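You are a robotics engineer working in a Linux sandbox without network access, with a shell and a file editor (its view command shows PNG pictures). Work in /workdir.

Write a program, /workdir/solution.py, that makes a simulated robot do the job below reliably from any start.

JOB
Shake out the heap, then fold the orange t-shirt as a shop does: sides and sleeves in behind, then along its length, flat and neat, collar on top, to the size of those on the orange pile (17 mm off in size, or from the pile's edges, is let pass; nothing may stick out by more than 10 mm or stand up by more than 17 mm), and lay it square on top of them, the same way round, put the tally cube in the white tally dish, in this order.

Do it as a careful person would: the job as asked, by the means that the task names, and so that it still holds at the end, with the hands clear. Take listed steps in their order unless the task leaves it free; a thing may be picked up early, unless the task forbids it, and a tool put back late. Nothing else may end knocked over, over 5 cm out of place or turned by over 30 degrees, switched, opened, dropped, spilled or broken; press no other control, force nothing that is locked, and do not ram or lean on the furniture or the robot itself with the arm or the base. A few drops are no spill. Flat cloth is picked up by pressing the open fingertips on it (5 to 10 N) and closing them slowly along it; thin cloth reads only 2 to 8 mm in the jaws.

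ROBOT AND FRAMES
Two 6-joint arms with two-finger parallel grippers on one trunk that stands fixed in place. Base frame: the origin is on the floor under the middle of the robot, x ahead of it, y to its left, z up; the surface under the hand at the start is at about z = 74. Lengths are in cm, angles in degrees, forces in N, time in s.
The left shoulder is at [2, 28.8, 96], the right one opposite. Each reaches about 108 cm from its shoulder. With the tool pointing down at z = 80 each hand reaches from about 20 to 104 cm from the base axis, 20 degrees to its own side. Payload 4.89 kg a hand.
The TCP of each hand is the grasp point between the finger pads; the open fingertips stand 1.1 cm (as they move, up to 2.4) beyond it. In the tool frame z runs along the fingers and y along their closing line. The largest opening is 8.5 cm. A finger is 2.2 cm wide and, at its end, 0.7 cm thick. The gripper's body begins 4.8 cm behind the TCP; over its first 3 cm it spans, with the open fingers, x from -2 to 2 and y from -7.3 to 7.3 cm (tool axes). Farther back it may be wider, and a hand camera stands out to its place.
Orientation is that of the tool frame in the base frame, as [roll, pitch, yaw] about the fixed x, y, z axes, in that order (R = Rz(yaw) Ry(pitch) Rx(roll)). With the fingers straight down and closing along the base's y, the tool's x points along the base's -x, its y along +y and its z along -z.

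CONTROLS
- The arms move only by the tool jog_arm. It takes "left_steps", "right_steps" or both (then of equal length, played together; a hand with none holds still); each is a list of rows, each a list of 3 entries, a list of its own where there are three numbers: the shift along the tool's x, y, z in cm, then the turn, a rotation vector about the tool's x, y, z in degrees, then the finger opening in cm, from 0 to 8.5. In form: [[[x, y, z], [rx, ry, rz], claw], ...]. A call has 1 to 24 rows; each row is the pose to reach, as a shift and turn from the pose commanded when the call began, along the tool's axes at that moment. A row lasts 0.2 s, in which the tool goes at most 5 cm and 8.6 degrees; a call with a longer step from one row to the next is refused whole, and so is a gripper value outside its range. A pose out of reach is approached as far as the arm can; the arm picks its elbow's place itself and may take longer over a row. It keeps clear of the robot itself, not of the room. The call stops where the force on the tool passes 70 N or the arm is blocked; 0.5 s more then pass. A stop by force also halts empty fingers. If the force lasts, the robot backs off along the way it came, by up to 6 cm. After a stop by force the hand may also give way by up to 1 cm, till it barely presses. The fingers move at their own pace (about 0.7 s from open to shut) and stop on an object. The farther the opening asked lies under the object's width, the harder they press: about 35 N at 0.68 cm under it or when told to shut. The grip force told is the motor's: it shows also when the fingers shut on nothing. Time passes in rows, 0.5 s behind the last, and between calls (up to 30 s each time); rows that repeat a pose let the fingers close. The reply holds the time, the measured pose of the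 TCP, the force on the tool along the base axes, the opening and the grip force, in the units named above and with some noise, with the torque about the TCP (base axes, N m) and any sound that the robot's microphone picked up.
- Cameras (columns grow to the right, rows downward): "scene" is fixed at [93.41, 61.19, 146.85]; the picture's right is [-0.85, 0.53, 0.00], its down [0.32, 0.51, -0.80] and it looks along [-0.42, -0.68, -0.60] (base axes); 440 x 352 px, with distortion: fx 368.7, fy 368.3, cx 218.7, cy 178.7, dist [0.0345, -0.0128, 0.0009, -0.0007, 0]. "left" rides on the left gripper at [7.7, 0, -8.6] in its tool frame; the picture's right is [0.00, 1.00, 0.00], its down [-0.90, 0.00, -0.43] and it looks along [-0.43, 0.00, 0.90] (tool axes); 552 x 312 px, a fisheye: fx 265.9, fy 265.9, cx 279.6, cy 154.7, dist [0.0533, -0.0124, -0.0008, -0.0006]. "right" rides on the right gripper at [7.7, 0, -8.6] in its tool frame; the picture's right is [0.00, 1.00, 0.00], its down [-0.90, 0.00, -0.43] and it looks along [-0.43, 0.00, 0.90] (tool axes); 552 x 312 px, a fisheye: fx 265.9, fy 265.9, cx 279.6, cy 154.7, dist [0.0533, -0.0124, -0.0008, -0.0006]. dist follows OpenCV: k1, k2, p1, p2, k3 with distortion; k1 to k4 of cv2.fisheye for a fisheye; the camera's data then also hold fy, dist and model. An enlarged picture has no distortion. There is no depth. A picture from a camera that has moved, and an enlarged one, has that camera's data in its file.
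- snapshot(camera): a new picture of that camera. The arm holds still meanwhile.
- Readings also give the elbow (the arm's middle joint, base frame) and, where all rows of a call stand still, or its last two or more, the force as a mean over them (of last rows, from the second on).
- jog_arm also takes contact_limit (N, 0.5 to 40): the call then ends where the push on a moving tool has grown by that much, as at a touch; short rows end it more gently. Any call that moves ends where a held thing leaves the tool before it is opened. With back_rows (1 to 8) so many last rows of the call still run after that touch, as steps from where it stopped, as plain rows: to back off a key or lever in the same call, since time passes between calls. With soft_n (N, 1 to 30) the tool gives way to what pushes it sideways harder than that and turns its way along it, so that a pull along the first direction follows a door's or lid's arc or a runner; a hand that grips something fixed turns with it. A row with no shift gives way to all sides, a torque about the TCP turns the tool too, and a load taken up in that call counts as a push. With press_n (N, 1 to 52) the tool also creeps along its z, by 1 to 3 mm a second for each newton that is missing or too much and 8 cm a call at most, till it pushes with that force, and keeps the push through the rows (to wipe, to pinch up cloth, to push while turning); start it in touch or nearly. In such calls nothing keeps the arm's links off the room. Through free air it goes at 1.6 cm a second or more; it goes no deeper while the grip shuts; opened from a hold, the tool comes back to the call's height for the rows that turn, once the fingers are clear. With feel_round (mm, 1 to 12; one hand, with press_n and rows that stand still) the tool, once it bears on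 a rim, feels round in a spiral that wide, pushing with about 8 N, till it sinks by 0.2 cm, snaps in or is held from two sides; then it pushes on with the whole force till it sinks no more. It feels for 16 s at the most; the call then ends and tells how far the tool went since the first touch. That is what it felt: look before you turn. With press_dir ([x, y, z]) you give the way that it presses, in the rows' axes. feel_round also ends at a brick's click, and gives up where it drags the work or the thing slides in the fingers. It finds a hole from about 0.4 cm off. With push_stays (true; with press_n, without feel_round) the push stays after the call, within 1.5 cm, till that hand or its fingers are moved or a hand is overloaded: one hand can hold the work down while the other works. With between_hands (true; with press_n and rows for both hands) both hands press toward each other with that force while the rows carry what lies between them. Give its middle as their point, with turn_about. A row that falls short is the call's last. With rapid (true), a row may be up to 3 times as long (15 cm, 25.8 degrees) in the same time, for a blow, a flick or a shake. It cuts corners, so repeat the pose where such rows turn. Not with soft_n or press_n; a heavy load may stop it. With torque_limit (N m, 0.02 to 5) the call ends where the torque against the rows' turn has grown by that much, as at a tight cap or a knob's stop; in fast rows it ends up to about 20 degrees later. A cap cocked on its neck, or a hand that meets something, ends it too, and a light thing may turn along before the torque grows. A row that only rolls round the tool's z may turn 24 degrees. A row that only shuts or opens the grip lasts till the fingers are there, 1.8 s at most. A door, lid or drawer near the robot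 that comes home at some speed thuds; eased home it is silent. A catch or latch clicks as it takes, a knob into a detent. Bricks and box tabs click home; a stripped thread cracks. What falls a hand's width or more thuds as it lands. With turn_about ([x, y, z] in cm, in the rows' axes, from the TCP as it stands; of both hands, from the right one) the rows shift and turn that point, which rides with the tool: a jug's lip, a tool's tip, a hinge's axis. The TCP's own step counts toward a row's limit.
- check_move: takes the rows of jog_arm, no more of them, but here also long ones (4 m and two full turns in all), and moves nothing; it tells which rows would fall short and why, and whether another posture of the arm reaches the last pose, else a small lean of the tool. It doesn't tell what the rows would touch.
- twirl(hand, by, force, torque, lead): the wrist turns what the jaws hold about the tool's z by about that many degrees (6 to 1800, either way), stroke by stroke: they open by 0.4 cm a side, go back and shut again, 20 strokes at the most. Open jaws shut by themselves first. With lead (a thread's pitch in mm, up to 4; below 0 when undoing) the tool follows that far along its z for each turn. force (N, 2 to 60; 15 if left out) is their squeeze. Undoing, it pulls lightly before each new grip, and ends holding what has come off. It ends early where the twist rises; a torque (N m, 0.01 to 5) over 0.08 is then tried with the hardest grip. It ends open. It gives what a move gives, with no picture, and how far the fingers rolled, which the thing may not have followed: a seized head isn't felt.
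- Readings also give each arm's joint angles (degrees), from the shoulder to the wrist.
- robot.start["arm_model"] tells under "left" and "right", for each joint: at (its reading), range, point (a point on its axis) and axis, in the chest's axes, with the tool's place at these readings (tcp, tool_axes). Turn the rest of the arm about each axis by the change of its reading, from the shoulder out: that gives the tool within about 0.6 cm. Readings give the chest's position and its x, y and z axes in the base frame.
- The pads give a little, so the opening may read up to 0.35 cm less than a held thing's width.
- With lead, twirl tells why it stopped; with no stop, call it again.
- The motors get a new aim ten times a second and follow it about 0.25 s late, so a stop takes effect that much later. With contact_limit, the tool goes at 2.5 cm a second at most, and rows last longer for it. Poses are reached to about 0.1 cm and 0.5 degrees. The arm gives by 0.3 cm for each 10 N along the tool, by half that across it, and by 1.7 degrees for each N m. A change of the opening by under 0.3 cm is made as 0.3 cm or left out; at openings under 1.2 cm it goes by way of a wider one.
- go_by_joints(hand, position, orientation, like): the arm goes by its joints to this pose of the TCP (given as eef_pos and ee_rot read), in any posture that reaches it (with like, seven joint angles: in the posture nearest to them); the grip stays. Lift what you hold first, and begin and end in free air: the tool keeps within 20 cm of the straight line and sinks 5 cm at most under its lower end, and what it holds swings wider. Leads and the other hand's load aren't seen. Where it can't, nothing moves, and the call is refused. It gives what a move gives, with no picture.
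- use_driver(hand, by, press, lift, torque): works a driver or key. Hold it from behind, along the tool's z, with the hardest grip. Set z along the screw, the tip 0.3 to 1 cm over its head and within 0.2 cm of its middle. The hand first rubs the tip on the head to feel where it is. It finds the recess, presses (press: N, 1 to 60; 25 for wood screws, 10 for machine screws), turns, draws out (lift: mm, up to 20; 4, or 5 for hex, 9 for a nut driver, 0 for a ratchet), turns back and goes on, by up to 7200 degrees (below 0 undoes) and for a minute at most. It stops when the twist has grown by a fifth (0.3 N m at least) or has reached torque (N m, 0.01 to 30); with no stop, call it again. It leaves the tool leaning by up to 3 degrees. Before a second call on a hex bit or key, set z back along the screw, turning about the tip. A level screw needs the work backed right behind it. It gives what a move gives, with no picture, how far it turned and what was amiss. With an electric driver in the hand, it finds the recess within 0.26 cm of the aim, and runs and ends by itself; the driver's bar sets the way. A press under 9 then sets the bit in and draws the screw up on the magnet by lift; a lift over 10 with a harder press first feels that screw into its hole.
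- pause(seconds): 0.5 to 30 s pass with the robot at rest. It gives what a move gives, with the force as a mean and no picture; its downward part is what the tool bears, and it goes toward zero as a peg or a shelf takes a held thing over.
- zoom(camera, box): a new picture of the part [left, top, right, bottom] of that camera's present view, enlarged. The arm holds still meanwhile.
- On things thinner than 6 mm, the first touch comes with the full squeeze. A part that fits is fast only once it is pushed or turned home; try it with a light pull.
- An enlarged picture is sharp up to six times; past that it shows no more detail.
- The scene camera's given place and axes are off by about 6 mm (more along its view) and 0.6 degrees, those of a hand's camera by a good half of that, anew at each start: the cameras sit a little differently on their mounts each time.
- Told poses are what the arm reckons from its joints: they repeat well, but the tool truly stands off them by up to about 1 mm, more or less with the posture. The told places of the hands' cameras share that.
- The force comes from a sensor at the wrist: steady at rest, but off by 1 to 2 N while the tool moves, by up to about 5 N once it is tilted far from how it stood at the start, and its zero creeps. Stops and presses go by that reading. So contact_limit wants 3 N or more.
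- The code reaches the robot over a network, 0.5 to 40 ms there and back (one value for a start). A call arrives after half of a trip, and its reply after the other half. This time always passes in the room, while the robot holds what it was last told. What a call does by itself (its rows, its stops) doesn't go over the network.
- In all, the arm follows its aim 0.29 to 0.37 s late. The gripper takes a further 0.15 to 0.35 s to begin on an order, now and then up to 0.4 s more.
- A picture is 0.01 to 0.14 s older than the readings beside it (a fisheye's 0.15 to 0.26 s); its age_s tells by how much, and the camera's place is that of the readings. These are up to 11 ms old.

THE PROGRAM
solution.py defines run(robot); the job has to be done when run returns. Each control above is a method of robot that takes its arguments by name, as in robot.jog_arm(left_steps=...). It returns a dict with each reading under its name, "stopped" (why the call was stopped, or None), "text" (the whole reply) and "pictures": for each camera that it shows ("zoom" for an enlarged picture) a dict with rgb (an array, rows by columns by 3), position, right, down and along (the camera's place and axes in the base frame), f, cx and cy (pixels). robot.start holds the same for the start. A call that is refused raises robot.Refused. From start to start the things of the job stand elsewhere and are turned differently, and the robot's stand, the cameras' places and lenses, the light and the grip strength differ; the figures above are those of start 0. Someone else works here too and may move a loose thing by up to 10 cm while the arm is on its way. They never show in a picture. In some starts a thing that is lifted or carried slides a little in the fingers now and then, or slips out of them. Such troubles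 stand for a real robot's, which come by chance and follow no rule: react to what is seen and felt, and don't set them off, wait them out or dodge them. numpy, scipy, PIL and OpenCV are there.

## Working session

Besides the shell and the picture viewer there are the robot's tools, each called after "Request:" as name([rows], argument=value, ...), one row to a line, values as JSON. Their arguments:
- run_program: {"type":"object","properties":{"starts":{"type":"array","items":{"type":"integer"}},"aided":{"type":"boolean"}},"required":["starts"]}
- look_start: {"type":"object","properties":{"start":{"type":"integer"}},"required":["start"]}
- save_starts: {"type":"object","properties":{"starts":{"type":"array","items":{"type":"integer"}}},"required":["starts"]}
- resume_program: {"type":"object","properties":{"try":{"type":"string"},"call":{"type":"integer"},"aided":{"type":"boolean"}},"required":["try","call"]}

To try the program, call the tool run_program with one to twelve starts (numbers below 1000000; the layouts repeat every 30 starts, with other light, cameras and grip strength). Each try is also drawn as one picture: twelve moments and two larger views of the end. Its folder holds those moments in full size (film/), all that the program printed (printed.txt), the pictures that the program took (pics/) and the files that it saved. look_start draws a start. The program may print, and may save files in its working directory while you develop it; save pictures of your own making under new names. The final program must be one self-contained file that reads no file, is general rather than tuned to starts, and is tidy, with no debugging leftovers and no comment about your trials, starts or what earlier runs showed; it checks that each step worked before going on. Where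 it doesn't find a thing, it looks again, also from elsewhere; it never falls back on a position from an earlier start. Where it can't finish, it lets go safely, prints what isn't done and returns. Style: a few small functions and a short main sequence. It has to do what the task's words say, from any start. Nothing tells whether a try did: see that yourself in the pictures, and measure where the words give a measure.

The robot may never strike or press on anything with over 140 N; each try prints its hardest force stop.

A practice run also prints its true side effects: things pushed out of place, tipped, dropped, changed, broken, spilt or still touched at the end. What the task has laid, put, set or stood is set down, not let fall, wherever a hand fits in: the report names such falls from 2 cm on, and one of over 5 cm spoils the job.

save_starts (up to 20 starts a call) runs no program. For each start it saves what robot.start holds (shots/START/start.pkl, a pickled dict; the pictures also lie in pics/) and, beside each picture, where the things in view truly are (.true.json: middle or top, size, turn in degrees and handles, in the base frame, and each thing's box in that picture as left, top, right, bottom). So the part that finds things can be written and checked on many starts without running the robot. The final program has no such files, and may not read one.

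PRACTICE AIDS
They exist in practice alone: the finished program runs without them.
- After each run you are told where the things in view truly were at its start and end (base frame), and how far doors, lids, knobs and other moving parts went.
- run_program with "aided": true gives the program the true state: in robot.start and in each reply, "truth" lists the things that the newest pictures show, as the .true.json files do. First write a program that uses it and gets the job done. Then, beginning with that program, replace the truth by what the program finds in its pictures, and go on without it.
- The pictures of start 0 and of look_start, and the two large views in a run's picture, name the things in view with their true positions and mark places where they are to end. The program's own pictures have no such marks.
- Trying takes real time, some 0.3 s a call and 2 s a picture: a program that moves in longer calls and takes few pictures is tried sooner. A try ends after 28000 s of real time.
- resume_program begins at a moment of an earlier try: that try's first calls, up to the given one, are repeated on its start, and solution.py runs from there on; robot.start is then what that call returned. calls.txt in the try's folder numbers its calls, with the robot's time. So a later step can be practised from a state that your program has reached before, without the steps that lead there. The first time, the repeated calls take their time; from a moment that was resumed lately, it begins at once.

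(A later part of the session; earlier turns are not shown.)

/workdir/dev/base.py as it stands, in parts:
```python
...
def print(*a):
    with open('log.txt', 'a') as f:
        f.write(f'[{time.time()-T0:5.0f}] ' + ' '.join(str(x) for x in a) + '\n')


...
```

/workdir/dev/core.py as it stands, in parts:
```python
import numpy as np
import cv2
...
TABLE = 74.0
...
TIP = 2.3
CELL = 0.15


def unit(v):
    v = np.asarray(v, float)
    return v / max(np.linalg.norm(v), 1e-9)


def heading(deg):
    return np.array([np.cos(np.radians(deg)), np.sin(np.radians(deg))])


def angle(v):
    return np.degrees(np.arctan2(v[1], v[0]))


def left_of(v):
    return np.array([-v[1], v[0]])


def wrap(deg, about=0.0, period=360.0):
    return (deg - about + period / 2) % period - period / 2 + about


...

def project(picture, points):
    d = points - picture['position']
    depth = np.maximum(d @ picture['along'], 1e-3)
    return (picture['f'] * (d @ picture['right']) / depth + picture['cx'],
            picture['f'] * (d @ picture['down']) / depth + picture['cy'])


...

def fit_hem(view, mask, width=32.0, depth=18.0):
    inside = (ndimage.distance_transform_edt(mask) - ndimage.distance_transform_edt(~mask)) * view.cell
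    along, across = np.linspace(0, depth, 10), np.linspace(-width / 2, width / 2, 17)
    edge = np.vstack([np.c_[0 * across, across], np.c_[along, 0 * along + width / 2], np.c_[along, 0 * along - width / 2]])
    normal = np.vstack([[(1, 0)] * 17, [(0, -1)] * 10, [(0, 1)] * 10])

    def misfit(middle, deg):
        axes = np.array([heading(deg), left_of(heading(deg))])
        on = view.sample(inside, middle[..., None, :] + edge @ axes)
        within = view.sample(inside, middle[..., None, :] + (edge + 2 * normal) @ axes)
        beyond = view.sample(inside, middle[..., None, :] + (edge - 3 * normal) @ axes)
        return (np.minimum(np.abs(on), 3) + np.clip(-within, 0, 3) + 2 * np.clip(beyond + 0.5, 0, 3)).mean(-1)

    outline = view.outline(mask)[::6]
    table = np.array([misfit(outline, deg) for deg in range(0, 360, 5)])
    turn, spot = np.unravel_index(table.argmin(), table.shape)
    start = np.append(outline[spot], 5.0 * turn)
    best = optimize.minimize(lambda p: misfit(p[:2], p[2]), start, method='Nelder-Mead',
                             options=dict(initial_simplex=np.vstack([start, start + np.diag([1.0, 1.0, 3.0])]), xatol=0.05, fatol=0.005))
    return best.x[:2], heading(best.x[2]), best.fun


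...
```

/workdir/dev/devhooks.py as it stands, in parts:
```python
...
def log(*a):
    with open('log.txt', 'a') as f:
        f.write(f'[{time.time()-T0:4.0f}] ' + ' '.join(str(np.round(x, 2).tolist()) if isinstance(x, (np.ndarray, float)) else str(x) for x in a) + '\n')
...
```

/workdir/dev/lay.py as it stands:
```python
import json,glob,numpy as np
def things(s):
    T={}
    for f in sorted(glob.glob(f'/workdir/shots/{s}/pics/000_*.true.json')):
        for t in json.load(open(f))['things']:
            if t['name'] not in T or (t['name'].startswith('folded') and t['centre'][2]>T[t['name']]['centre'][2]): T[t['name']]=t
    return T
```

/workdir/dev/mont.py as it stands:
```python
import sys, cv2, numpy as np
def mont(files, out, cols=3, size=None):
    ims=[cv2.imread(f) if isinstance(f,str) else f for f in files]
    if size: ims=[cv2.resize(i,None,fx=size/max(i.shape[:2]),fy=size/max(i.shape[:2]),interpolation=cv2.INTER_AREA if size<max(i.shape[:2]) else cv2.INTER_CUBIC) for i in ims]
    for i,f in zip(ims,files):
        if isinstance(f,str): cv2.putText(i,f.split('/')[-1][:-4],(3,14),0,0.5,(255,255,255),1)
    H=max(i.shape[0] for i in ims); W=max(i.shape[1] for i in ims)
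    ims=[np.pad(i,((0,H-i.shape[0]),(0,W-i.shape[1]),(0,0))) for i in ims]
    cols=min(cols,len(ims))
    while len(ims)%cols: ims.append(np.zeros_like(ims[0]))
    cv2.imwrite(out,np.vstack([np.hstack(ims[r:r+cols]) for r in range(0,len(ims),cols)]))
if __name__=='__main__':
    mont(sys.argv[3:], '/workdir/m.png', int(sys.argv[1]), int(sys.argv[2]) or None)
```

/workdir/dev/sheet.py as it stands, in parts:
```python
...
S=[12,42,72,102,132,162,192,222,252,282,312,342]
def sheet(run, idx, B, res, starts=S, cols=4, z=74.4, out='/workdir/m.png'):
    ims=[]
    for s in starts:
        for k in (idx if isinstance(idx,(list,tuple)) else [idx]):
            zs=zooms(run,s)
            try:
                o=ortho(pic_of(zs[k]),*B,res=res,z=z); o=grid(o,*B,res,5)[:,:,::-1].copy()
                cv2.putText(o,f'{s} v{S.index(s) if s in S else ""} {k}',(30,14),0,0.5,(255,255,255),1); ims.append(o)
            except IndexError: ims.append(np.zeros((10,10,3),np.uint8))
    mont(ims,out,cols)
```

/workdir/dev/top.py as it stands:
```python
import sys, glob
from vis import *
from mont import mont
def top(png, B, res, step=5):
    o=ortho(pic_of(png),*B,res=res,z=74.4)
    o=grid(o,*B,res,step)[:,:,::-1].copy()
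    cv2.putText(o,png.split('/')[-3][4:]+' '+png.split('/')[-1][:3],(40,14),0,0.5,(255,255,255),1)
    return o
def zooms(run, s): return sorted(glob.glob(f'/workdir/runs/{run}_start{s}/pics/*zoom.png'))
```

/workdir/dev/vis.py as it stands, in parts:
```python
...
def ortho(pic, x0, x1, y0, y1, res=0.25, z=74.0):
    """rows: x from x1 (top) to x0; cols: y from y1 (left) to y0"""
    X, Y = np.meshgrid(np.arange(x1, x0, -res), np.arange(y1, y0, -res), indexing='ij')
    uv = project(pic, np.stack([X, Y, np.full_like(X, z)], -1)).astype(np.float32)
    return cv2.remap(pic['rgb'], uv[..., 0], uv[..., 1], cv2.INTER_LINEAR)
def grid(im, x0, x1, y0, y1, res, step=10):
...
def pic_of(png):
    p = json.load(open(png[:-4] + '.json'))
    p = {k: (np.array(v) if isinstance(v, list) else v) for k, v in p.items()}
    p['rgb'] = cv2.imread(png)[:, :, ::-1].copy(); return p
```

Request:
run_program(starts=[1,4,6,8,13,17,18,20,22,24,26,29], aided=true)

```text
start 1: the program ran to its end; ended at 16 s after 13 calls; force stops 0; side effects: none; picture: runs/012_start1/film.png
truly, at the start (base frame, cm): orange t-shirt middle [85.4, 5.0, 77.2], its own corners (two of the hem, then the upper outer ends) [[93.1, 3.0, 74.1], [86.0, 4.5, 74.1], [83.8, 16.0, 74.1], [88.3, -4.0, 74.1]], the middle of its top edge [78.2, 9.7, 74.5], 21% lying open; tally cube middle [70.9, 38.3, 75.2], turned 91.0 degrees; white tally dish top [96.4, -49.2, 74.3], turned 29.0 degrees; folded orange t-shirt middle [71.3, -33.9, 77.1], turned -107.0 degrees; folded orange t-shirt middle [72.3, -33.7, 75.0], turned -109.0 degrees
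truly, at the end (base frame, cm): orange t-shirt middle [85.4, 5.0, 77.2], its own corners (two of the hem, then the upper outer ends) [[93.1, 3.0, 74.1], [86.0, 4.5, 74.1], [83.8, 16.0, 74.1], [88.3, -4.0, 74.1]], the middle of its top edge [78.2, 9.7, 74.5], 21% lying open; tally cube middle [70.9, 38.3, 75.2], turned 91.0 degrees; white tally dish top [96.4, -49.2, 74.3], turned 29.0 degrees; white tally dish middle [96.4, -49.2, 75.7], turned 29.0 degrees; folded orange t-shirt middle [71.3, -33.9, 77.1], turned -107.0 degrees; folded orange t-shirt middle [72.3, -33.7, 75.0], turned -109.0 degrees

start 4: the program ran to its end; ended at 16 s after 13 calls; force stops 0; side effects: none; picture: runs/012_start4/film.png
truly, at the start (base frame, cm): orange t-shirt middle [63.0, -21.9, 77.2], its own corners (two of the hem, then the upper outer ends) [[70.7, -23.9, 74.1], [63.6, -22.4, 74.1], [61.5, -10.9, 74.1], [65.8, -30.9, 74.1]], the middle of its top edge [55.8, -17.1, 74.5], 21% lying open; tally cube middle [55.5, 13.4, 75.2], turned 95.0 degrees; white tally dish top [78.3, -78.9, 74.3], turned 1.0 degrees; folded orange t-shirt middle [61.9, -59.9, 77.1], turned -95.0 degrees; folded orange t-shirt middle [62.9, -60.1, 75.0], turned -98.0 degrees
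truly, at the end (base frame, cm): orange t-shirt middle [63.0, -21.9, 77.2], its own corners (two of the hem, then the upper outer ends) [[70.7, -23.9, 74.1], [63.6, -22.4, 74.1], [61.5, -10.9, 74.1], [65.8, -30.9, 74.1]], the middle of its top edge [55.8, -17.1, 74.5], 21% lying open; tally cube middle [55.5, 13.4, 75.2], turned 95.0 degrees; white tally dish top [78.3, -78.9, 74.3], turned 1.0 degrees; white tally dish middle [78.3, -78.9, 75.7], turned 1.0 degrees; folded orange t-shirt middle [61.9, -59.9, 77.1], turned -95.0 degrees; folded orange t-shirt middle [62.9, -60.1, 75.0], turned -98.0 degrees

start 6: the program ran to its end; ended at 11 s after 13 calls; force stops 0; side effects: none; picture: runs/012_start6/film.png
truly, at the start (base frame, cm): orange t-shirt middle [44.2, 8.8, 77.2], its own corners (two of the hem, then the upper outer ends) [[52.1, 9.0, 74.1], [44.8, 8.4, 74.1], [39.6, 18.8, 74.1], [49.4, 0.9, 74.1]], the middle of its top edge [35.9, 11.3, 74.5], 20% lying open; tally cube middle [34.6, 43.8, 75.2], turned 89.0 degrees; white tally dish top [59.1, -50.0, 74.3], turned -1.0 degrees; folded orange t-shirt middle [41.3, -29.3, 77.1], turned -70.0 degrees; folded orange t-shirt middle [42.2, -28.3, 75.0], turned -73.0 degrees
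truly, at the end (base frame, cm): orange t-shirt middle [44.2, 8.8, 77.2], its own corners (two of the hem, then the upper outer ends) [[52.1, 9.0, 74.1], [44.8, 8.4, 74.1], [39.6, 18.8, 74.1], [49.4, 0.9, 74.1]], the middle of its top edge [35.9, 11.3, 74.5], 20% lying open; tally cube middle [34.6, 43.8, 75.2], turned 89.0 degrees; white tally dish top [59.1, -50.0, 74.3], turned -1.0 degrees; white tally dish middle [59.1, -50.0, 75.7], turned -1.0 degrees; folded orange t-shirt middle [41.3, -29.3, 77.1], turned -70.0 degrees; folded orange t-shirt middle [42.2, -28.3, 75.0], turned -73.0 degrees

start 8: the program ran to its end; ended at 16 s after 13 calls; force stops 0; side effects: none; picture: runs/012_start8/film.png
truly, at the start (base frame, cm): orange t-shirt middle [67.3, 43.8, 77.2], its own corners (two of the hem, then the upper outer ends) [[75.1, 45.5, 74.1], [68.1, 43.6, 74.1], [61.0, 52.9, 74.1], [73.9, 37.1, 74.1]], the middle of its top edge [58.7, 44.8, 74.5], 21% lying open; tally cube middle [53.9, 70.8, 75.2], turned 94.0 degrees; white tally dish top [80.0, -14.7, 74.3], turned -29.0 degrees; folded orange t-shirt middle [56.6, 1.0, 77.1], turned -97.0 degrees; folded orange t-shirt middle [57.6, 0.6, 75.0], turned -99.0 degrees; white tally dish middle [80.0, -14.7, 75.7], turned -29.0 degrees
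truly, at the end (base frame, cm): orange t-shirt middle [67.3, 43.8, 77.2], its own corners (two of the hem, then the upper outer ends) [[75.1, 45.5, 74.1], [68.1, 43.6, 74.1], [61.0, 52.9, 74.1], [73.9, 37.1, 74.1]], the middle of its top edge [58.7, 44.8, 74.5], 21% lying open; tally cube middle [53.9, 70.8, 75.2], turned 94.0 degrees; white tally dish top [80.0, -14.7, 74.3], turned -29.0 degrees; white tally dish middle [80.0, -14.7, 75.7], turned -29.0 degrees; folded orange t-shirt middle [56.6, 1.0, 77.1], turned -97.0 degrees; folded orange t-shirt middle [57.6, 0.6, 75.0], turned -99.0 degrees

start 13: the program ran to its end; ended at 20 s after 13 calls; force stops 0; side effects: none; picture: runs/012_start13/film.png
truly, at the start (base frame, cm): orange t-shirt middle [70.1, 59.1, 77.2], its own corners (two of the hem, then the upper outer ends) [[77.9, 57.6, 74.1], [70.6, 58.6, 74.1], [67.6, 69.9, 74.1], [73.6, 50.3, 74.1]], the middle of its top edge [62.5, 63.3, 74.5], 21% lying open; tally cube middle [64.1, 88.3, 75.2], turned 99.0 degrees; white tally dish top [84.1, -9.0, 74.3], turned 17.0 degrees; folded orange t-shirt middle [71.6, 12.3, 77.1], turned -90.0 degrees; folded orange t-shirt middle [72.6, 12.6, 75.0], turned -93.0 degrees
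truly, at the end (base frame, cm): orange t-shirt middle [70.1, 59.1, 77.2], its own corners (two of the hem, then the upper outer ends) [[77.9, 57.6, 74.1], [70.6, 58.6, 74.1], [67.6, 69.9, 74.1], [73.6, 50.3, 74.1]], the middle of its top edge [62.5, 63.3, 74.5], 21% lying open; tally cube middle [64.1, 88.3, 75.2], turned 99.0 degrees; white tally dish top [84.1, -9.0, 74.3], turned 17.0 degrees; white tally dish middle [84.1, -9.0, 75.7], turned 17.0 degrees; folded orange t-shirt middle [71.6, 12.3, 77.1], turned -90.0 degrees; folded orange t-shirt middle [72.6, 12.6, 75.0], turned -93.0 degrees

start 17: the program ran to its end; ended at 15 s after 13 calls; force stops 0; side effects: none; picture: runs/012_start17/film.png
truly, at the start (base frame, cm): orange t-shirt middle [54.7, 37.4, 77.2], its own corners (two of the hem, then the upper outer ends) [[61.7, 41.2, 74.1], [55.5, 37.4, 74.1], [46.1, 44.4, 74.1], [62.9, 32.7, 74.1]], the middle of its top edge [46.2, 36.0, 74.5], 20% lying open; tally cube middle [44.6, 62.0, 75.2], turned 68.0 degrees; white tally dish top [72.2, -32.9, 74.3], turned -17.0 degrees; folded orange t-shirt middle [58.0, -11.0, 77.1], turned -110.0 degrees; folded orange t-shirt middle [58.9, -10.7, 75.0], turned -113.0 degrees
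truly, at the end (base frame, cm): orange t-shirt middle [54.7, 37.4, 77.2], its own corners (two of the hem, then the upper outer ends) [[61.7, 41.2, 74.1], [55.5, 37.4, 74.1], [46.1, 44.4, 74.1], [62.9, 32.7, 74.1]], the middle of its top edge [46.2, 36.0, 74.5], 20% lying open; tally cube middle [44.6, 62.0, 75.2], turned 68.0 degrees; white tally dish top [72.2, -32.9, 74.3], turned -17.0 degrees; white tally dish middle [72.2, -32.9, 75.7], turned -17.0 degrees; folded orange t-shirt middle [58.0, -11.0, 77.1], turned -110.0 degrees; folded orange t-shirt middle [58.9, -10.7, 75.0], turned -113.0 degrees

start 18: the program ran to its end; ended at 12 s after 13 calls; force stops 0; side effects: none; picture: runs/012_start18/film.png
truly, at the start (base frame, cm): orange t-shirt middle [48.6, 14.8, 77.2], its own corners (two of the hem, then the upper outer ends) [[56.5, 14.8, 74.1], [49.2, 14.4, 74.1], [44.1, 24.9, 74.1], [53.7, 6.8, 74.1]], the middle of its top edge [40.3, 17.4, 74.5], 21% lying open; tally cube middle [37.3, 39.6, 75.2], turned 70.0 degrees; white tally dish top [63.3, -47.0, 74.3], turned 32.0 degrees; folded orange t-shirt middle [37.1, -36.2, 77.1], turned -81.0 degrees; folded orange t-shirt middle [38.2, -35.0, 75.0], turned -83.0 degrees
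truly, at the end (base frame, cm): orange t-shirt middle [48.6, 14.8, 77.2], its own corners (two of the hem, then the upper outer ends) [[56.5, 14.8, 74.1], [49.2, 14.4, 74.1], [44.1, 24.9, 74.1], [53.7, 6.8, 74.1]], the middle of its top edge [40.3, 17.4, 74.5], 21% lying open; tally cube middle [37.3, 39.6, 75.2], turned 70.0 degrees; white tally dish top [63.3, -47.0, 74.3], turned 32.0 degrees; white tally dish middle [63.3, -47.0, 75.7], turned 32.0 degrees; folded orange t-shirt middle [37.1, -36.2, 77.1], turned -81.0 degrees; folded orange t-shirt middle [38.2, -35.0, 75.0], turned -83.0 degrees

start 20: the program ran to its end; ended at 15 s after 13 calls; force stops 0; side effects: none; picture: runs/012_start20/film.png
truly, at the start (base frame, cm): orange t-shirt middle [83.4, 9.4, 77.2], its own corners (two of the hem, then the upper outer ends) [[91.3, 8.5, 74.1], [84.0, 8.9, 74.1], [80.2, 19.9, 74.1], [87.6, 0.9, 74.1]], the middle of its top edge [75.6, 13.0, 74.5], 20% lying open; tally cube middle [69.7, 37.2, 75.2], turned 76.0 degrees; white tally dish top [95.2, -49.9, 74.3], turned 12.0 degrees; folded orange t-shirt middle [71.1, -42.0, 77.1], turned -106.0 degrees; folded orange t-shirt middle [72.0, -41.9, 75.0], turned -109.0 degrees
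truly, at the end (base frame, cm): orange t-shirt middle [83.4, 9.4, 77.2], its own corners (two of the hem, then the upper outer ends) [[91.3, 8.5, 74.1], [84.0, 8.9, 74.1], [80.2, 19.9, 74.1], [87.6, 0.9, 74.1]], the middle of its top edge [75.6, 13.0, 74.5], 20% lying open; tally cube middle [69.7, 37.2, 75.2], turned 76.0 degrees; white tally dish top [95.2, -49.9, 74.3], turned 12.0 degrees; white tally dish middle [95.2, -49.9, 75.7], turned 12.0 degrees; folded orange t-shirt middle [71.1, -42.0, 77.1], turned -106.0 degrees; folded orange t-shirt middle [72.0, -41.9, 75.0], turned -109.0 degrees

start 22: the program ran to its end; ended at 15 s after 13 calls; force stops 0; side effects: none; picture: runs/012_start22/film.png
truly, at the start (base frame, cm): orange t-shirt middle [63.5, -3.5, 77.2], its own corners (two of the hem, then the upper outer ends) [[70.9, -6.2, 74.1], [63.9, -4.1, 74.1], [62.7, 7.5, 74.1], [65.6, -12.7, 74.1]], the middle of its top edge [56.6, 1.8, 74.5], 20% lying open; tally cube middle [57.6, 20.7, 75.2], turned 88.0 degrees; white tally dish top [83.1, -69.8, 74.3], turned -11.0 degrees; folded orange t-shirt middle [58.9, -58.8, 77.1], turned -66.0 degrees; folded orange t-shirt middle [59.7, -58.2, 75.0], turned -68.0 degrees; white tally dish middle [83.1, -69.8, 75.7], turned -11.0 degrees
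truly, at the end (base frame, cm): orange t-shirt middle [63.5, -3.5, 77.2], its own corners (two of the hem, then the upper outer ends) [[70.9, -6.2, 74.1], [63.9, -4.1, 74.1], [62.7, 7.5, 74.1], [65.6, -12.7, 74.1]], the middle of its top edge [56.6, 1.8, 74.5], 20% lying open; tally cube middle [57.6, 20.7, 75.2], turned 88.0 degrees; white tally dish top [83.1, -69.8, 74.3], turned -11.0 degrees; white tally dish middle [83.1, -69.8, 75.7], turned -11.0 degrees; folded orange t-shirt middle [58.9, -58.8, 77.1], turned -66.0 degrees; folded orange t-shirt middle [59.7, -58.2, 75.0], turned -68.0 degrees

start 24: the program ran to its end; ended at 16 s after 13 calls; force stops 0; side effects: none; picture: runs/012_start24/film.png
truly, at the start (base frame, cm): orange t-shirt middle [67.7, -17.1, 77.2], its own corners (two of the hem, then the upper outer ends) [[75.5, -18.9, 74.1], [68.3, -17.7, 74.1], [65.8, -6.2, 74.1], [70.8, -26.0, 74.1]], the middle of its top edge [60.4, -12.6, 74.5], 21% lying open; tally cube middle [60.6, 20.0, 75.2], turned 65.0 degrees; white tally dish top [81.2, -77.7, 74.3], turned -20.0 degrees; folded orange t-shirt middle [66.9, -54.3, 77.1], turned -102.0 degrees; folded orange t-shirt middle [67.9, -54.4, 75.0], turned -105.0 degrees
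truly, at the end (base frame, cm): orange t-shirt middle [67.7, -17.1, 77.2], its own corners (two of the hem, then the upper outer ends) [[75.5, -18.9, 74.1], [68.3, -17.7, 74.1], [65.8, -6.2, 74.1], [70.8, -26.0, 74.1]], the middle of its top edge [60.4, -12.6, 74.5], 21% lying open; tally cube middle [60.6, 20.0, 75.2], turned 65.0 degrees; white tally dish top [81.2, -77.7, 74.3], turned -20.0 degrees; white tally dish middle [81.2, -77.7, 75.7], turned -20.0 degrees; folded orange t-shirt middle [66.9, -54.3, 77.1], turned -102.0 degrees; folded orange t-shirt middle [67.9, -54.4, 75.0], turned -105.0 degrees

start 26: the program ran to its end; ended at 17 s after 13 calls; force stops 0; side effects: none; picture: runs/012_start26/film.png
truly, at the start (base frame, cm): orange t-shirt middle [40.2, -28.3, 77.2], its own corners (two of the hem, then the upper outer ends) [[47.3, -24.7, 74.1], [41.0, -28.3, 74.1], [31.8, -21.1, 74.1], [48.3, -33.2, 74.1]], the middle of its top edge [31.6, -29.5, 74.5], 20% lying open; tally cube middle [33.9, 0.2, 75.2], turned 61.0 degrees; white tally dish top [63.7, -93.3, 74.3], turned -14.0 degrees; folded orange t-shirt middle [34.5, -77.4, 77.1], turned -86.0 degrees; folded orange t-shirt middle [35.7, -76.7, 75.0], turned -88.0 degrees
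truly, at the end (base frame, cm): orange t-shirt middle [40.2, -28.3, 77.2], its own corners (two of the hem, then the upper outer ends) [[47.3, -24.7, 74.1], [41.0, -28.3, 74.1], [31.8, -21.1, 74.1], [48.3, -33.2, 74.1]], the middle of its top edge [31.6, -29.5, 74.5], 20% lying open; tally cube middle [33.9, 0.2, 75.2], turned 61.0 degrees; white tally dish top [63.7, -93.3, 74.3], turned -14.0 degrees; white tally dish middle [63.7, -93.3, 75.7], turned -14.0 degrees; folded orange t-shirt middle [34.5, -77.4, 77.1], turned -86.0 degrees

start 29: the program ran to its end; ended at 13 s after 13 calls; force stops 0; side effects: none; picture: runs/012_start29/film.png
truly, at the start (base frame, cm): orange t-shirt middle [58.8, 20.2, 77.2], its own corners (two of the hem, then the upper outer ends) [[66.2, 17.3, 74.1], [59.3, 19.6, 74.1], [58.5, 31.2, 74.1], [60.6, 10.9, 74.1]], the middle of its top edge [52.2, 25.7, 74.5], 20% lying open; tally cube middle [48.8, 52.4, 75.2], turned 76.0 degrees; white tally dish top [66.9, -44.2, 74.3], turned 18.0 degrees; folded orange t-shirt middle [51.1, -19.3, 77.1], turned -69.0 degrees; folded orange t-shirt middle [52.0, -18.4, 75.0], turned -72.0 degrees
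truly, at the end (base frame, cm): orange t-shirt middle [58.8, 20.2, 77.2], its own corners (two of the hem, then the upper outer ends) [[66.2, 17.3, 74.1], [59.3, 19.6, 74.1], [58.5, 31.2, 74.1], [60.6, 10.9, 74.1]], the middle of its top edge [52.2, 25.7, 74.5], 20% lying open; tally cube middle [48.8, 52.4, 75.2], turned 76.0 degrees; white tally dish top [66.9, -44.2, 74.3], turned 18.0 degrees; white tally dish middle [66.9, -44.2, 75.7], turned 18.0 degrees; folded orange t-shirt middle [51.1, -19.3, 77.1], turned -69.0 degrees; folded orange t-shirt middle [52.0, -18.4, 75.0], turned -72.0 degrees
```

```bash
cd /workdir/dev; python3 - <<'E'
from top import *
ims=[]
for s in (1,13,26,6,22,18):
    z=zooms('012',s); B=(10,115,-110,110)
    a,b=[ortho(pic_of(f),*B,res=0.4,z=74) for f in z[:2]]
    o=np.hstack([a[:,:275],b[:,275:]]); o=grid(o,*B,0.4,20)[:,:,::-1].copy(); cv2.putText(o,str(s),(40,20),0,0.7,(255,255,255),2); ims.append(o)
mont(ims,'/workdir/m2.png',3)
ims=[cv2.imread(f) for s in (1,26) for f in zooms('012',s)[2:]]
mont(ims,'/workdir/m.png',4,380)
a=cv2.imread('/workdir/m2.png'); b=cv2.imread('/workdir/m.png'); mont([a,b],'/workdir/m.png',1)
for f in zooms('012',1)[1:3]: print({k:v for k,v in pic_of(f).items() if k!='rgb'})
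E
```

```text
{'position': array([ 59.95, -44.06, 130.02]), 'right': array([8.e-04, 1.e+00, 2.e-04]), 'down': array([ 9.030e-01, -8.000e-04,  4.298e-01]), 'along': array([ 4.298e-01, -2.000e-04, -9.030e-01]), 'f': 212.4, 'cx': 275.0, 'cy': 426.8, 'age_s': 0.228}
{'position': array([ 71.54,  10.73, 120.89]), 'right': array([ 7.e-04,  1.e+00, -1.e-04]), 'down': array([ 9.022e-01, -6.000e-04,  4.314e-01]), 'along': array([ 4.314e-01, -4.000e-04, -9.022e-01]), 'f': 287.6, 'cx': 274.9, 'cy': 460.2, 'age_s': 0.205}
```

View /workdir/m.png

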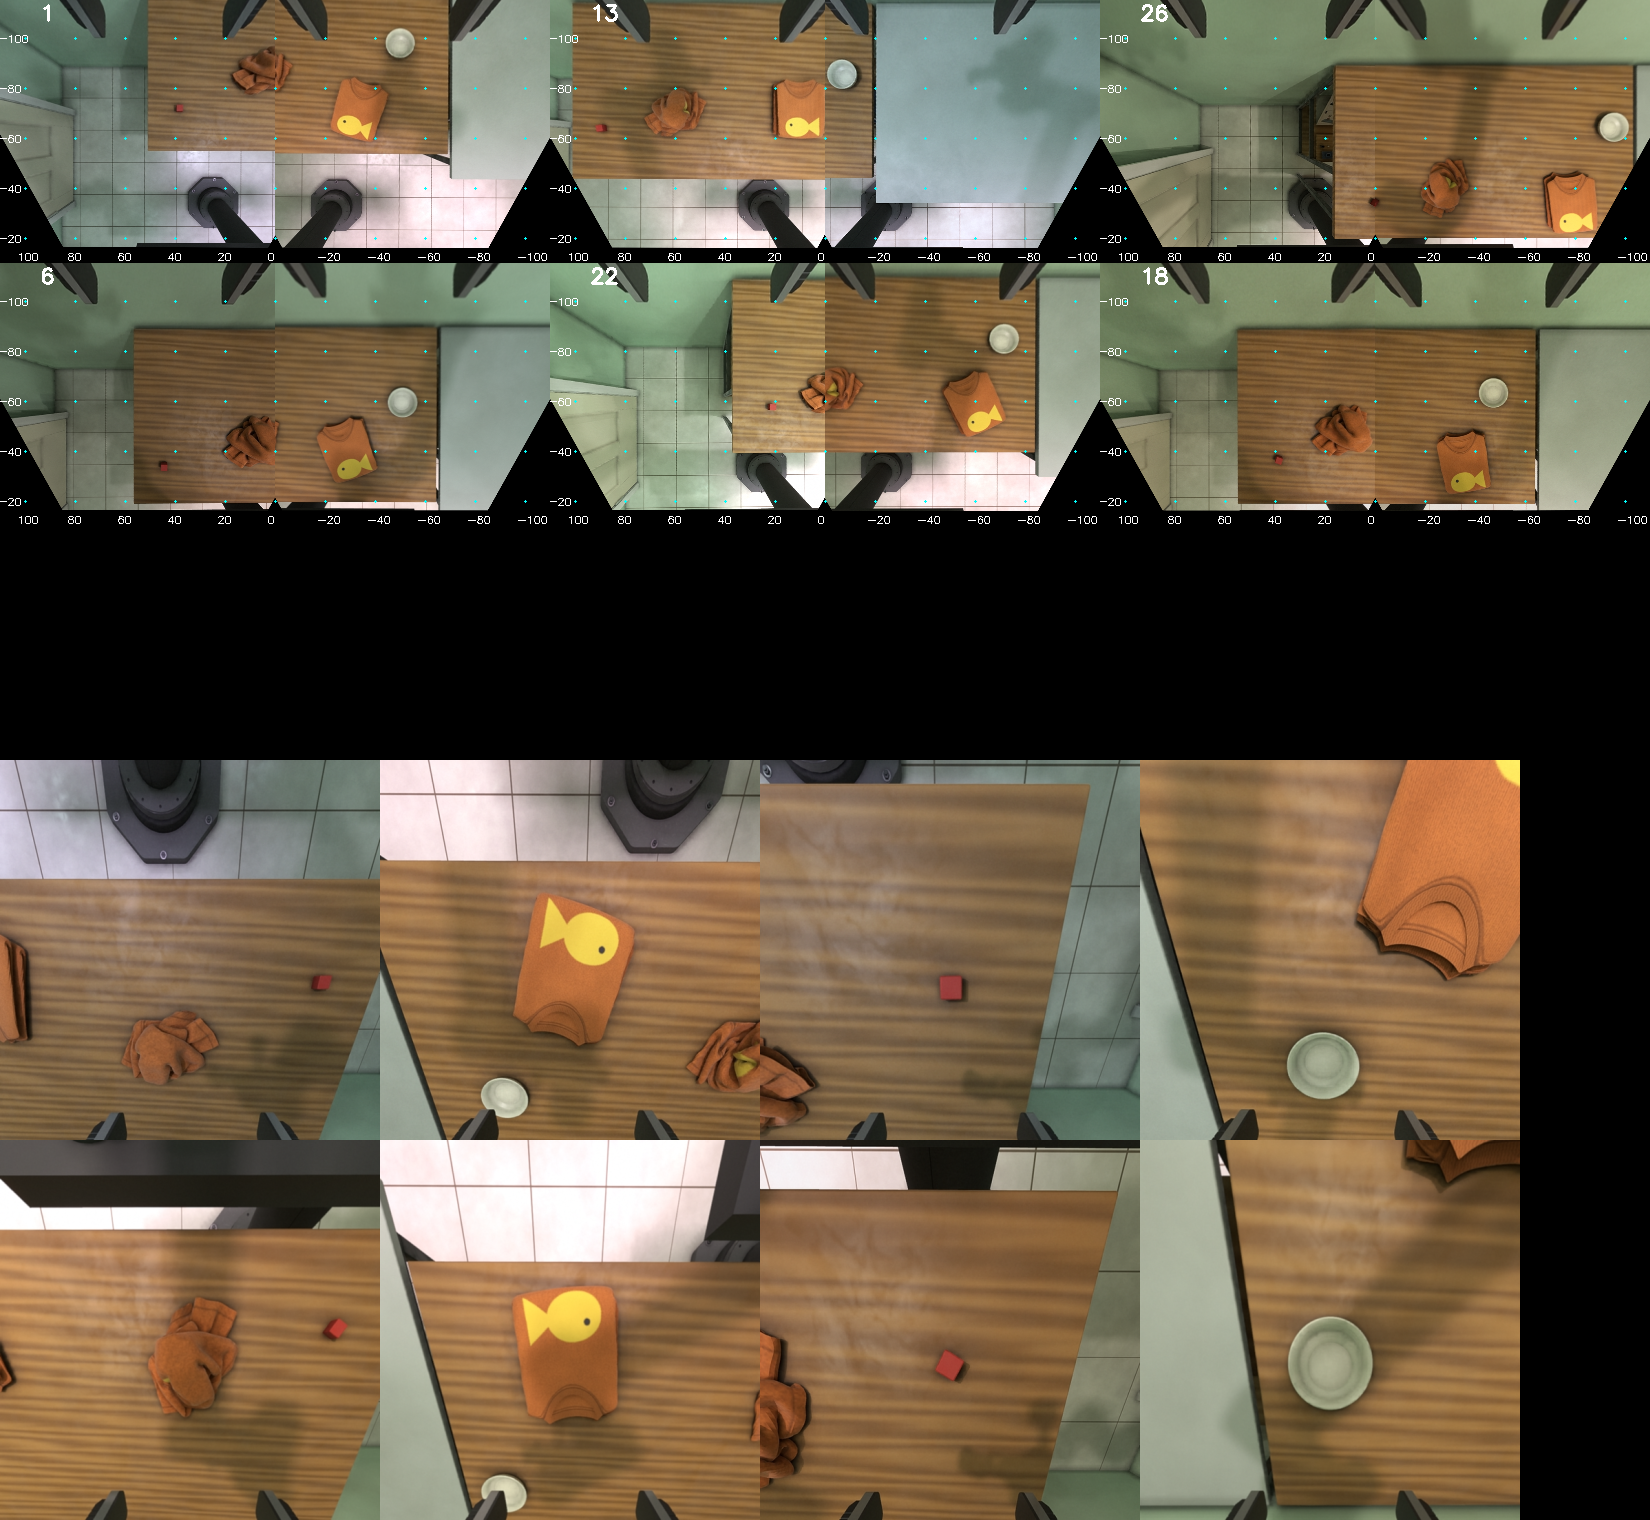

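```bash
cd /workdir/dev; python3 - <<'E'
from top import *
ims=[]
for s in (1,13,26,6,22,18,8,17,24):
    z=zooms('012',s); B=(10,115,-110,110)
    a,b=[ortho(pic_of(f),*B,res=0.45,z=74) for f in z[:2]]
    o=np.hstack([a[:,:245],b[:,245:]]); r,g,b=np.moveaxis(cv2.GaussianBlur(o.astype(np.float32),(0,0),0.7)+4,-1,0)
    ims.append(np.vstack([cv2.applyColorMap(np.uint8(np.clip(x,0,1)*255),cv2.COLORMAP_TURBO) for x in ((np.log(r/g)+0.1)/1.0,)]))
bar=cv2.applyColorMap(np.uint8(np.tile(np.linspace(0,255,489),(30,1))),cv2.COLORMAP_TURBO)
for k in range(11): cv2.putText(bar,f'{k/10-0.1:.1f}',(int(k*48.9)-10,20),0,0.4,(255,255,255))
mont(ims+[bar],'/workdir/m.png',3)
E
```

```text
(no output)
```

View /workdir/m.png

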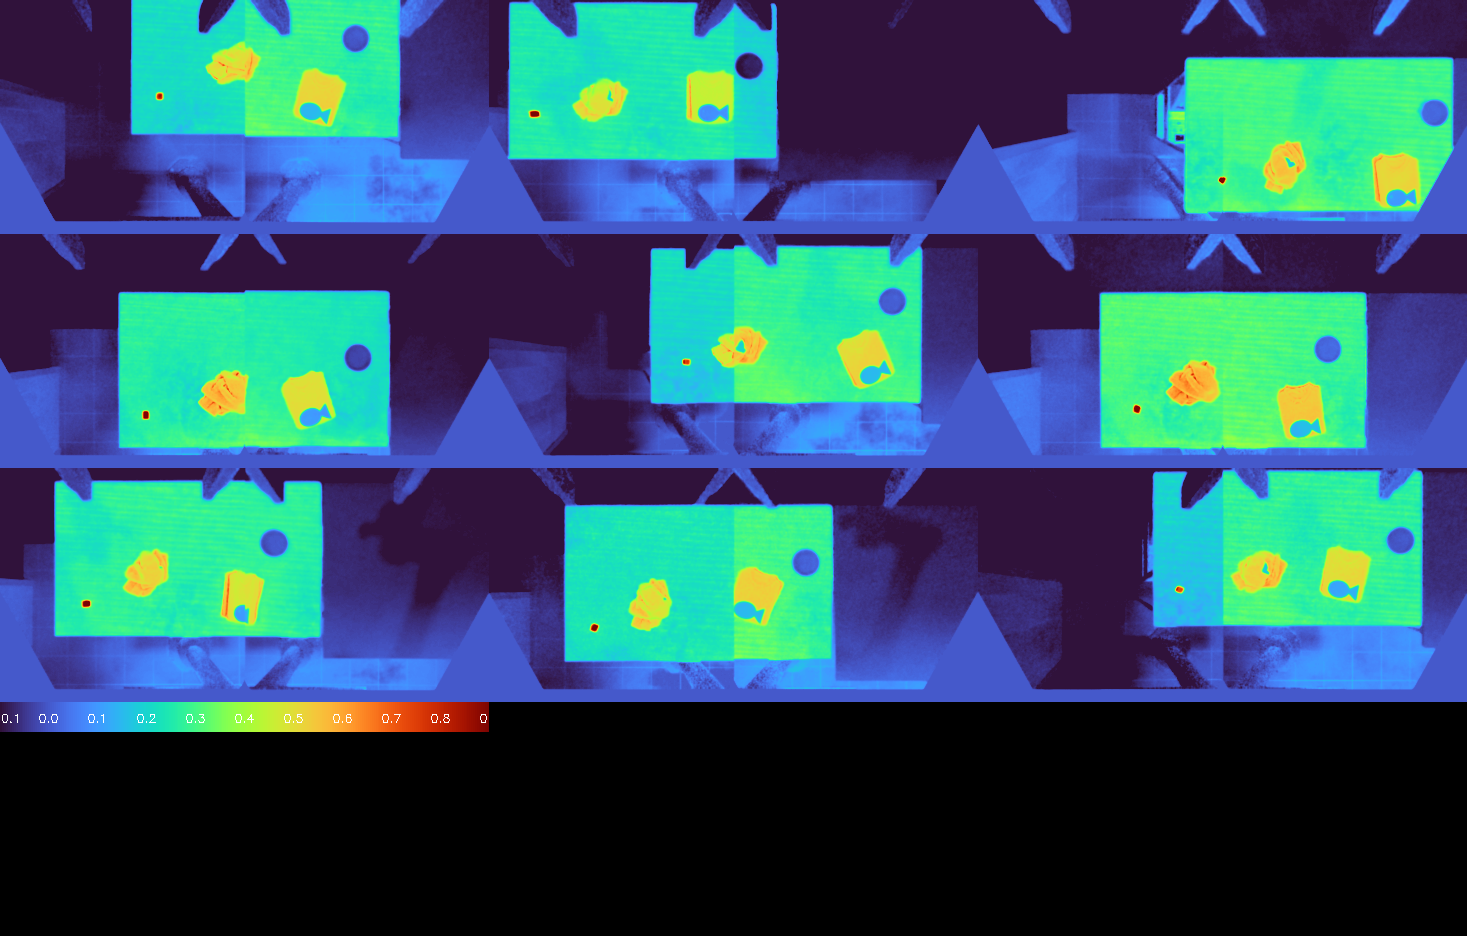

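```bash
cd /workdir/dev; python3 - <<'E'
s=open('core.py').read()
a=s.index('def project(')
open('motion.py','w').write(s[:a])
E
cat > sight.py <<'E'
class TopView:
    """Pictures redrawn as a map of the level `height` above the table, with colours taken relative to the wood."""

    def __init__(self, pictures, centre, half, height=0.4, cell=0.15):
        self.origin, self.cell = np.asarray(centre, float) - half, cell
        self.xy = self.origin + cell * np.moveaxis(np.indices((np.ones(2) * 2 * half / cell).astype(int)), 0, -1)
        nearest = np.argmin([np.linalg.norm(self.xy - p['position'][:2], axis=-1) for p in pictures], axis=0)
        self.red, self.yellow, self.light = np.choose(nearest, [self.colours(p, height) for p in pictures])
        self.orange = ndimage.binary_opening((self.red > 0.125) & (self.light > -2.0), iterations=round(0.3 / cell))
        self.print = ndimage.binary_opening((self.red < -0.06) & (self.yellow > 0.2), iterations=round(0.3 / cell))

    def colours(self, picture, height):
        ray = np.dstack([self.xy, np.full(self.xy.shape[:2], TABLE + height)]) - picture['position']
        scale = picture['f'] / np.maximum(ray @ picture['along'], 1e-3)
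        u, v = ray @ picture['right'] * scale + picture['cx'], ray @ picture['down'] * scale + picture['cy']
        rgb = cv2.remap(picture['rgb'], u.astype(np.float32), v.astype(np.float32), cv2.INTER_LINEAR)
        r, g, b = np.log(np.moveaxis(cv2.GaussianBlur(rgb.astype(np.float32), (0, 0), 1.0) + 4, -1, 0))
        counts, edges = np.histogram((r - g)[g - b > 0.2], 48, (0.04, 1.0))
        counts = ndimage.gaussian_filter1d(counts.astype(float), 1.5)
        peak = np.flatnonzero((counts == ndimage.maximum_filter1d(counts, 9)) & (counts >= 0.3 * counts.max()))[0]
        wood = (abs(r - g - edges[peak] - 0.01) < 0.05) & (g - b > 0.2)
        return [c - np.median(c[wood]) for c in (r - g, g - b, g)]

    def area(self, mask):
        return mask.sum() * self.cell ** 2

    def middle(self, mask):
        return self.xy[mask].mean(0)

    def blobs(self, mask, least, most=np.inf):
        labels, _ = ndimage.label(mask)
        areas = np.bincount(labels.ravel()) * self.cell ** 2
        return [ndimage.binary_fill_holes(labels == k) for k in range(1, len(areas)) if least < areas[k] < most]

    def outline(self, mask):
        contours, _ = cv2.findContours(mask.astype(np.uint8), cv2.RETR_EXTERNAL, cv2.CHAIN_APPROX_NONE)
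        return self.origin + self.cell * max(contours, key=len)[:, 0, ::-1]

    def sample(self, image, xy):
        return ndimage.map_coordinates(image, np.moveaxis((xy - self.origin) / self.cell, -1, 0), order=1, mode='nearest')

    def depth(self, mask):
        return (ndimage.distance_transform_edt(mask) - ndimage.distance_transform_edt(~mask)) * self.cell

    def cloths(self):
        return self.blobs(ndimage.binary_closing(self.orange | self.print, iterations=2), 100)


def find_table(view):
    wood = (view.red > -0.1) & (view.yellow > -0.35)
    top = max(view.blobs(ndimage.binary_opening(wood, iterations=4), 500), key=np.sum, default=None)
    if top is None:
        return None
    xs, ys = view.xy[top.sum(1) > 0.5 * top.sum(1).max(), 0, 0], view.xy[0, top.sum(0) > 0.5 * top.sum(0).max(), 1]
    return np.array([[xs.min(), ys.min()], [xs.max(), ys.max()]])


def find_cube(view, table):
    spots = [m for m in view.blobs(view.orange & (view.red > 0.28), 2.5, 25)
             if np.all(abs(view.middle(m) - table.mean(0)) < np.ptp(table, axis=0) / 2)
             and np.median(view.red[ndimage.binary_dilation(m, iterations=round(2 / view.cell)) & ~m]) < 0.12]
    if not spots:
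        return None
    cube = max(spots, key=lambda m: view.red[m].mean())
    return view.middle(cube), cv2.minAreaRect(view.outline(cube).astype(np.float32))[2]


def find_dish(view, radius=5.5):
    pale = ((view.red < -0.13) & (view.yellow < -0.2) & (view.light > -0.4)).astype(np.float32)
    wood = (abs(view.red) < 0.1).astype(np.float32)
    steps = np.arange(-round(9 / view.cell), round(9 / view.cell) + 1) * view.cell
    r = np.hypot(*np.meshgrid(steps, steps))
    disc, ring = np.float32(r < radius), np.float32((r > radius) & (r < radius + 3))
    score = cv2.filter2D(pale, -1, disc / disc.sum()) + cv2.filter2D(wood, -1, ring / ring.sum())
    return view.xy[np.unravel_index(score.argmax(), score.shape)] if score.max() > 1.4 else None


def fit_box(outline, up):
    """Middle, lengthwise direction, length and width of a folded shirt; its sides give the direction."""
    up = heading(wrap(cv2.minAreaRect(outline.astype(np.float32))[2], angle(up), 90))
    for _ in range(2):
        u, n = outline @ up, outline @ left_of(up)
        u, n = u - (u.max() + u.min()) / 2, n - (n.max() + n.min()) / 2
        sides = [(abs(u) < 0.7 * u.max()) & (s * n > 0.5 * n.max()) for s in (1, -1)]
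        up = unit(up + np.mean([np.polyfit(u[side], n[side], 1)[0] for side in sides]) * left_of(up))
    u, n = outline @ up, outline @ left_of(up)
    left, right = (np.median(n[side]) for side in sides)
    low, high = np.percentile(u, [3, 99])
    return Box((low + high) / 2 * up + (left + right) / 2 * left_of(up), up, high - low, left - right)


def squareness(view, mask):
    return view.area(mask) / np.prod(cv2.minAreaRect(view.outline(mask).astype(np.float32))[1])


def find_pile(view):
    piles = [m for m in view.cloths() if view.area(m & view.print) > 35 and squareness(view, m) > 0.8 and view.area(m) < 750]
    if not piles:
        return None
    pile = max(piles, key=lambda m: squareness(view, m))
    return fit_box(view.outline(pile), view.middle(pile) - view.middle(pile & view.print))


def far_ends(outline):
    hull = cv2.convexHull(outline.astype(np.float32))[:, 0]
    gaps = np.linalg.norm(hull[:, None] - hull, axis=-1)
    ends = hull[list(np.unravel_index(gaps.argmax(), gaps.shape))].astype(float)
    return ends[np.argsort(-ends[:, 1])]


E
python3 - <<'E'
s=open('core.py').read()
h=s[s.index('def fit_hem'):].replace("(ndimage.distance_transform_edt(mask) - ndimage.distance_transform_edt(~mask)) * view.cell","view.depth(mask)")
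open('hem.py','w').write(h+'\n\n')
m=open('motion.py').read().replace("CELL = 0.15\n","Box = namedtuple('Box', 'middle up length width')\n").replace("import numpy as np","from collections import namedtuple\n\nimport numpy as np")
open('motion.py','w').write(m)
E
cat > tv.py <<'E'
from top import zooms, pic_of, mont
from lay import things
exec(open('motion.py').read()+open('sight.py').read()+open('hem.py').read())
np.set_printoptions(precision=1,suppress=True)
E
python3 - <<'E'
exec(open('tv.py').read())
import time
for s in (1,4,6,8,13,17,18,20,22,24,26,29):
    P=[pic_of(f) for f in zooms('012',s)]; T=things(s); t0=time.time()
    v=TopView(P[:2],(65,0),np.array([55,115]),2.0,0.3)
    tb=find_table(v); cube=find_cube(v,tb); dish=find_dish(v); pile=find_pile(v)
    tc=np.array(T['tally cube']['centre'][:2]); td=np.array(T['white tally dish']['top'][:2]); tp=T['folded orange t-shirt']; tpc=np.array(tp['centre'][:2]); sh=T['orange t-shirt']; th=np.array(sh['centre'][:2])
    print(s,tb.ravel(),'cube',cube[0]-tc,'dish',dish-td,'pile',pile.middle-tpc,'sq',[round(squareness(v,m),2) for m in v.cloths()],round(time.time()-t0,1),end=' || ')
    v=TopView([P[3]],tpc,25,4.0); b=find_pile(v); print('pile',b.middle-tpc,round(angle(b.up)-tp['yaw']-90,1),round(b.length,1),round(b.width,1),end=' ')
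    c,yaw=find_cube(TopView([P[4]],tc,15,2.0),tb); print('cube',c-tc,round(wrap(yaw-T['tally cube']['yaw'],0,90)),end=' ')
    print('dish',find_dish(TopView([P[5]],td,18,3.0))-td,end=' ')
    v=TopView([P[2]],th,30); m=min(v.cloths(),key=lambda m:np.linalg.norm(v.middle(m)-th)); e=far_ends(v.outline(m))
    oc=np.array(sh['own_corners'])[:,:2]; a=angle(oc[0]-th)-6; Z=np.array([heading(a),left_of(heading(a))])
    print('ends',Z@(e[0]-oc[2]),Z@(e[1]-oc[3]))
E
```

```text
1 [ 54.1 -68.2 119.5  50.3] cube [0.5 0.3] dish [-0.  -0.4] pile [-0.2  0.3] sq [np.float64(0.92), np.float64(0.71)] 0.9 || pile [-0.3  0.1] -0.2 21.5 17.5 cube [0.5 0.2] -1 dish [-0.2 -0.2] ends [0.3 2. ] [ 2.2 -1.7]
4 [ 40.  -91.9 106.   26.9] cube [0.3 0.7] dish [ 0.1 -0.7] pile [-0.3 -0.1] sq [np.float64(0.94), np.float64(0.74)] 0.7 || pile [-0.3  0.1] 0.1 21.3 17.3 cube [ 0.5 -0.7] -5 dish [-0.2  0. ] ends [-0.7  1.4] [ 1.6 -2.3]
6 [ 20.8 -63.7  87.7  56. ] cube [0.1 0.8] dish [ 0.1 -0.8] pile [0.1 0.3] sq [np.float64(0.91), np.float64(0.76)] 0.8 || pile [ 0.2 -0. ] -0.5 21.6 17.6 cube [-0.2  0.5] 1 dish [ 0.3 -0.5] ends [-0.8  2.4] [ 1.5 -1.6]
8 [ 40.6 -34.3 106.6  83.6] cube [ 0.4 -0.4] dish [0.2 0.2] pile [0.4 0.5] sq [np.float64(0.9), np.float64(0.74)] 0.7 || pile [ 0.3 -0. ] 0.5 21.4 17.4 cube [0.4 0.1] -4 dish [0.2 0.3] ends [0.  1.7] [ 2.  -2.4]
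13 [ 44.5 -19.9 111.1  98.9] cube [-0.3 -0.2] dish [0.3 0.8] pile [-0.5 -0.4] sq [np.float64(0.93), np.float64(0.74)] 0.7 || pile [-0.5  0.2] -0.7 21.6 17.6 cube [-0.5 -0. ] 2 dish [0.  0.4] ends [-0.9  1.9] [ 1.5 -2.1]
17 [ 29.8 -43.9  96.7  74.6] cube [-0.7  0.1] dish [-0.4 -0.2] pile [0.  0.4] sq [np.float64(0.74), np.float64(0.91)] 0.6 || pile [-0.1  0.1] 0.2 21.3 17.3 cube [-0.5  0.1] 0 dish [-0.2  0. ] ends [-1.2  2.2] [ 1.5 -1.7]
18 [ 20.8 -63.4  87.1  54.5] cube [-0.1 -0.7] dish [-0.5 -0.2] pile [-0.4  0.6] sq [np.float64(0.91), np.float64(0.76)] 0.7 || pile [-0.4  0.3] 0.4 21.5 17.5 cube [-0.1 -0.6] 2 dish [-0.2  0.1] ends [-0.3  1.3] [ 1.5 -2.8]
20 [ 54.4 -68.2 119.5  50.3] cube [-0.3  0. ] dish [ 0.3 -0.3] pile [-0.1 -0.1] sq [np.float64(0.92), np.float64(0.72)] 0.6 || pile [-0.1 -0.1] 0.1 21.4 17.4 cube [ 0.1 -0.3] 0 dish [ 0.  -0.2] ends [-0.1  1.4] [ 1.7 -2.3]
22 [ 40.3 -82.6 106.6  37.4] cube [0.1 1.4] dish [ 0.7 -0.8] pile [0.3 0. ] sq [np.float64(0.92), np.float64(0.74)] 0.7 || pile [0.2 0.1] 0.3 21.5 17.5 cube [0.1 0.7] 2 dish [ 0.6 -0.2] ends [-0.4  2.3] [ 2. -2.]
24 [ 45.1 -87.7 111.1  31.7] cube [-0.1  0.4] dish [ 0.2 -0.7] pile [ 0.2 -0.2] sq [np.float64(0.93), np.float64(0.74)] 0.7 || pile [ 0.2 -0. ] -0.6 21.4 17.4 cube [-0.3 -0. ] -2 dish [ 0.3 -0.3] ends [0.  2.1] [ 1.9 -2.1]Traceback (most recent call last):
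  File "<stdin>", line 8, in <module>
TypeError: 'NoneType' object is not subscriptable
```

```bash
cd /workdir/dev; python3 - <<'E'
exec(open('tv.py').read())
from vis import ortho, grid
ims=[]
for s,k,z in ((8,3,78.2),(22,3,78.2),(1,2,78.2)):
    P=pic_of(zooms('012',s)[k]); tp=things(s)['folded orange t-shirt']; c=np.array(tp['centre'][:2]); u=heading(tp['yaw']+90); n=left_of(u)
    B=(c[0]-16,c[0]+16,c[1]-16,c[1]+16); o=ortho(P,*B,res=0.07,z=z)[:,:,::-1].copy()
    pts=[c+a*11.45*u+b*9.45*n for a,b in((1,1),(1,-1),(-1,-1),(-1,1))]
    cv2.polylines(o,[np.int32([((B[3]-p[1])/0.07,(B[1]-p[0])/0.07) for p in pts])],True,(255,255,255)); ims.append(o)
P=[pic_of(f) for f in zooms('012',26)]
v=TopView(P[:2],(65,0),np.array([55,115]),2.0,0.3); tb=find_table(v); print(tb,find_cube(v,tb),find_dish(v),find_pile(v),[(round(squareness(v,m),2),v.area(m),v.area(m&v.print)) for m in v.cloths()])
ims[2]=cv2.resize(cv2.imread(zooms('012',1)[5])[:300,252:],(457,457))
mont(ims,'/workdir/m.png',3)
E
```

```text
[[ 10.  -94.9]
 [ 87.4 114.5]] None [ 64.  -93.1] Box(middle=array([ 35.3, -76.9]), up=array([1. , 0.1]), length=np.float64(22.90072521521121), width=np.float64(19.321529444903177)) [(np.float64(0.72), np.float64(1325.1599999999999), np.float64(0.0)), (np.float64(0.91), np.float64(420.21), np.float64(60.93)), (np.float64(0.74), np.float64(285.12), np.float64(4.859999999999999))]
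```

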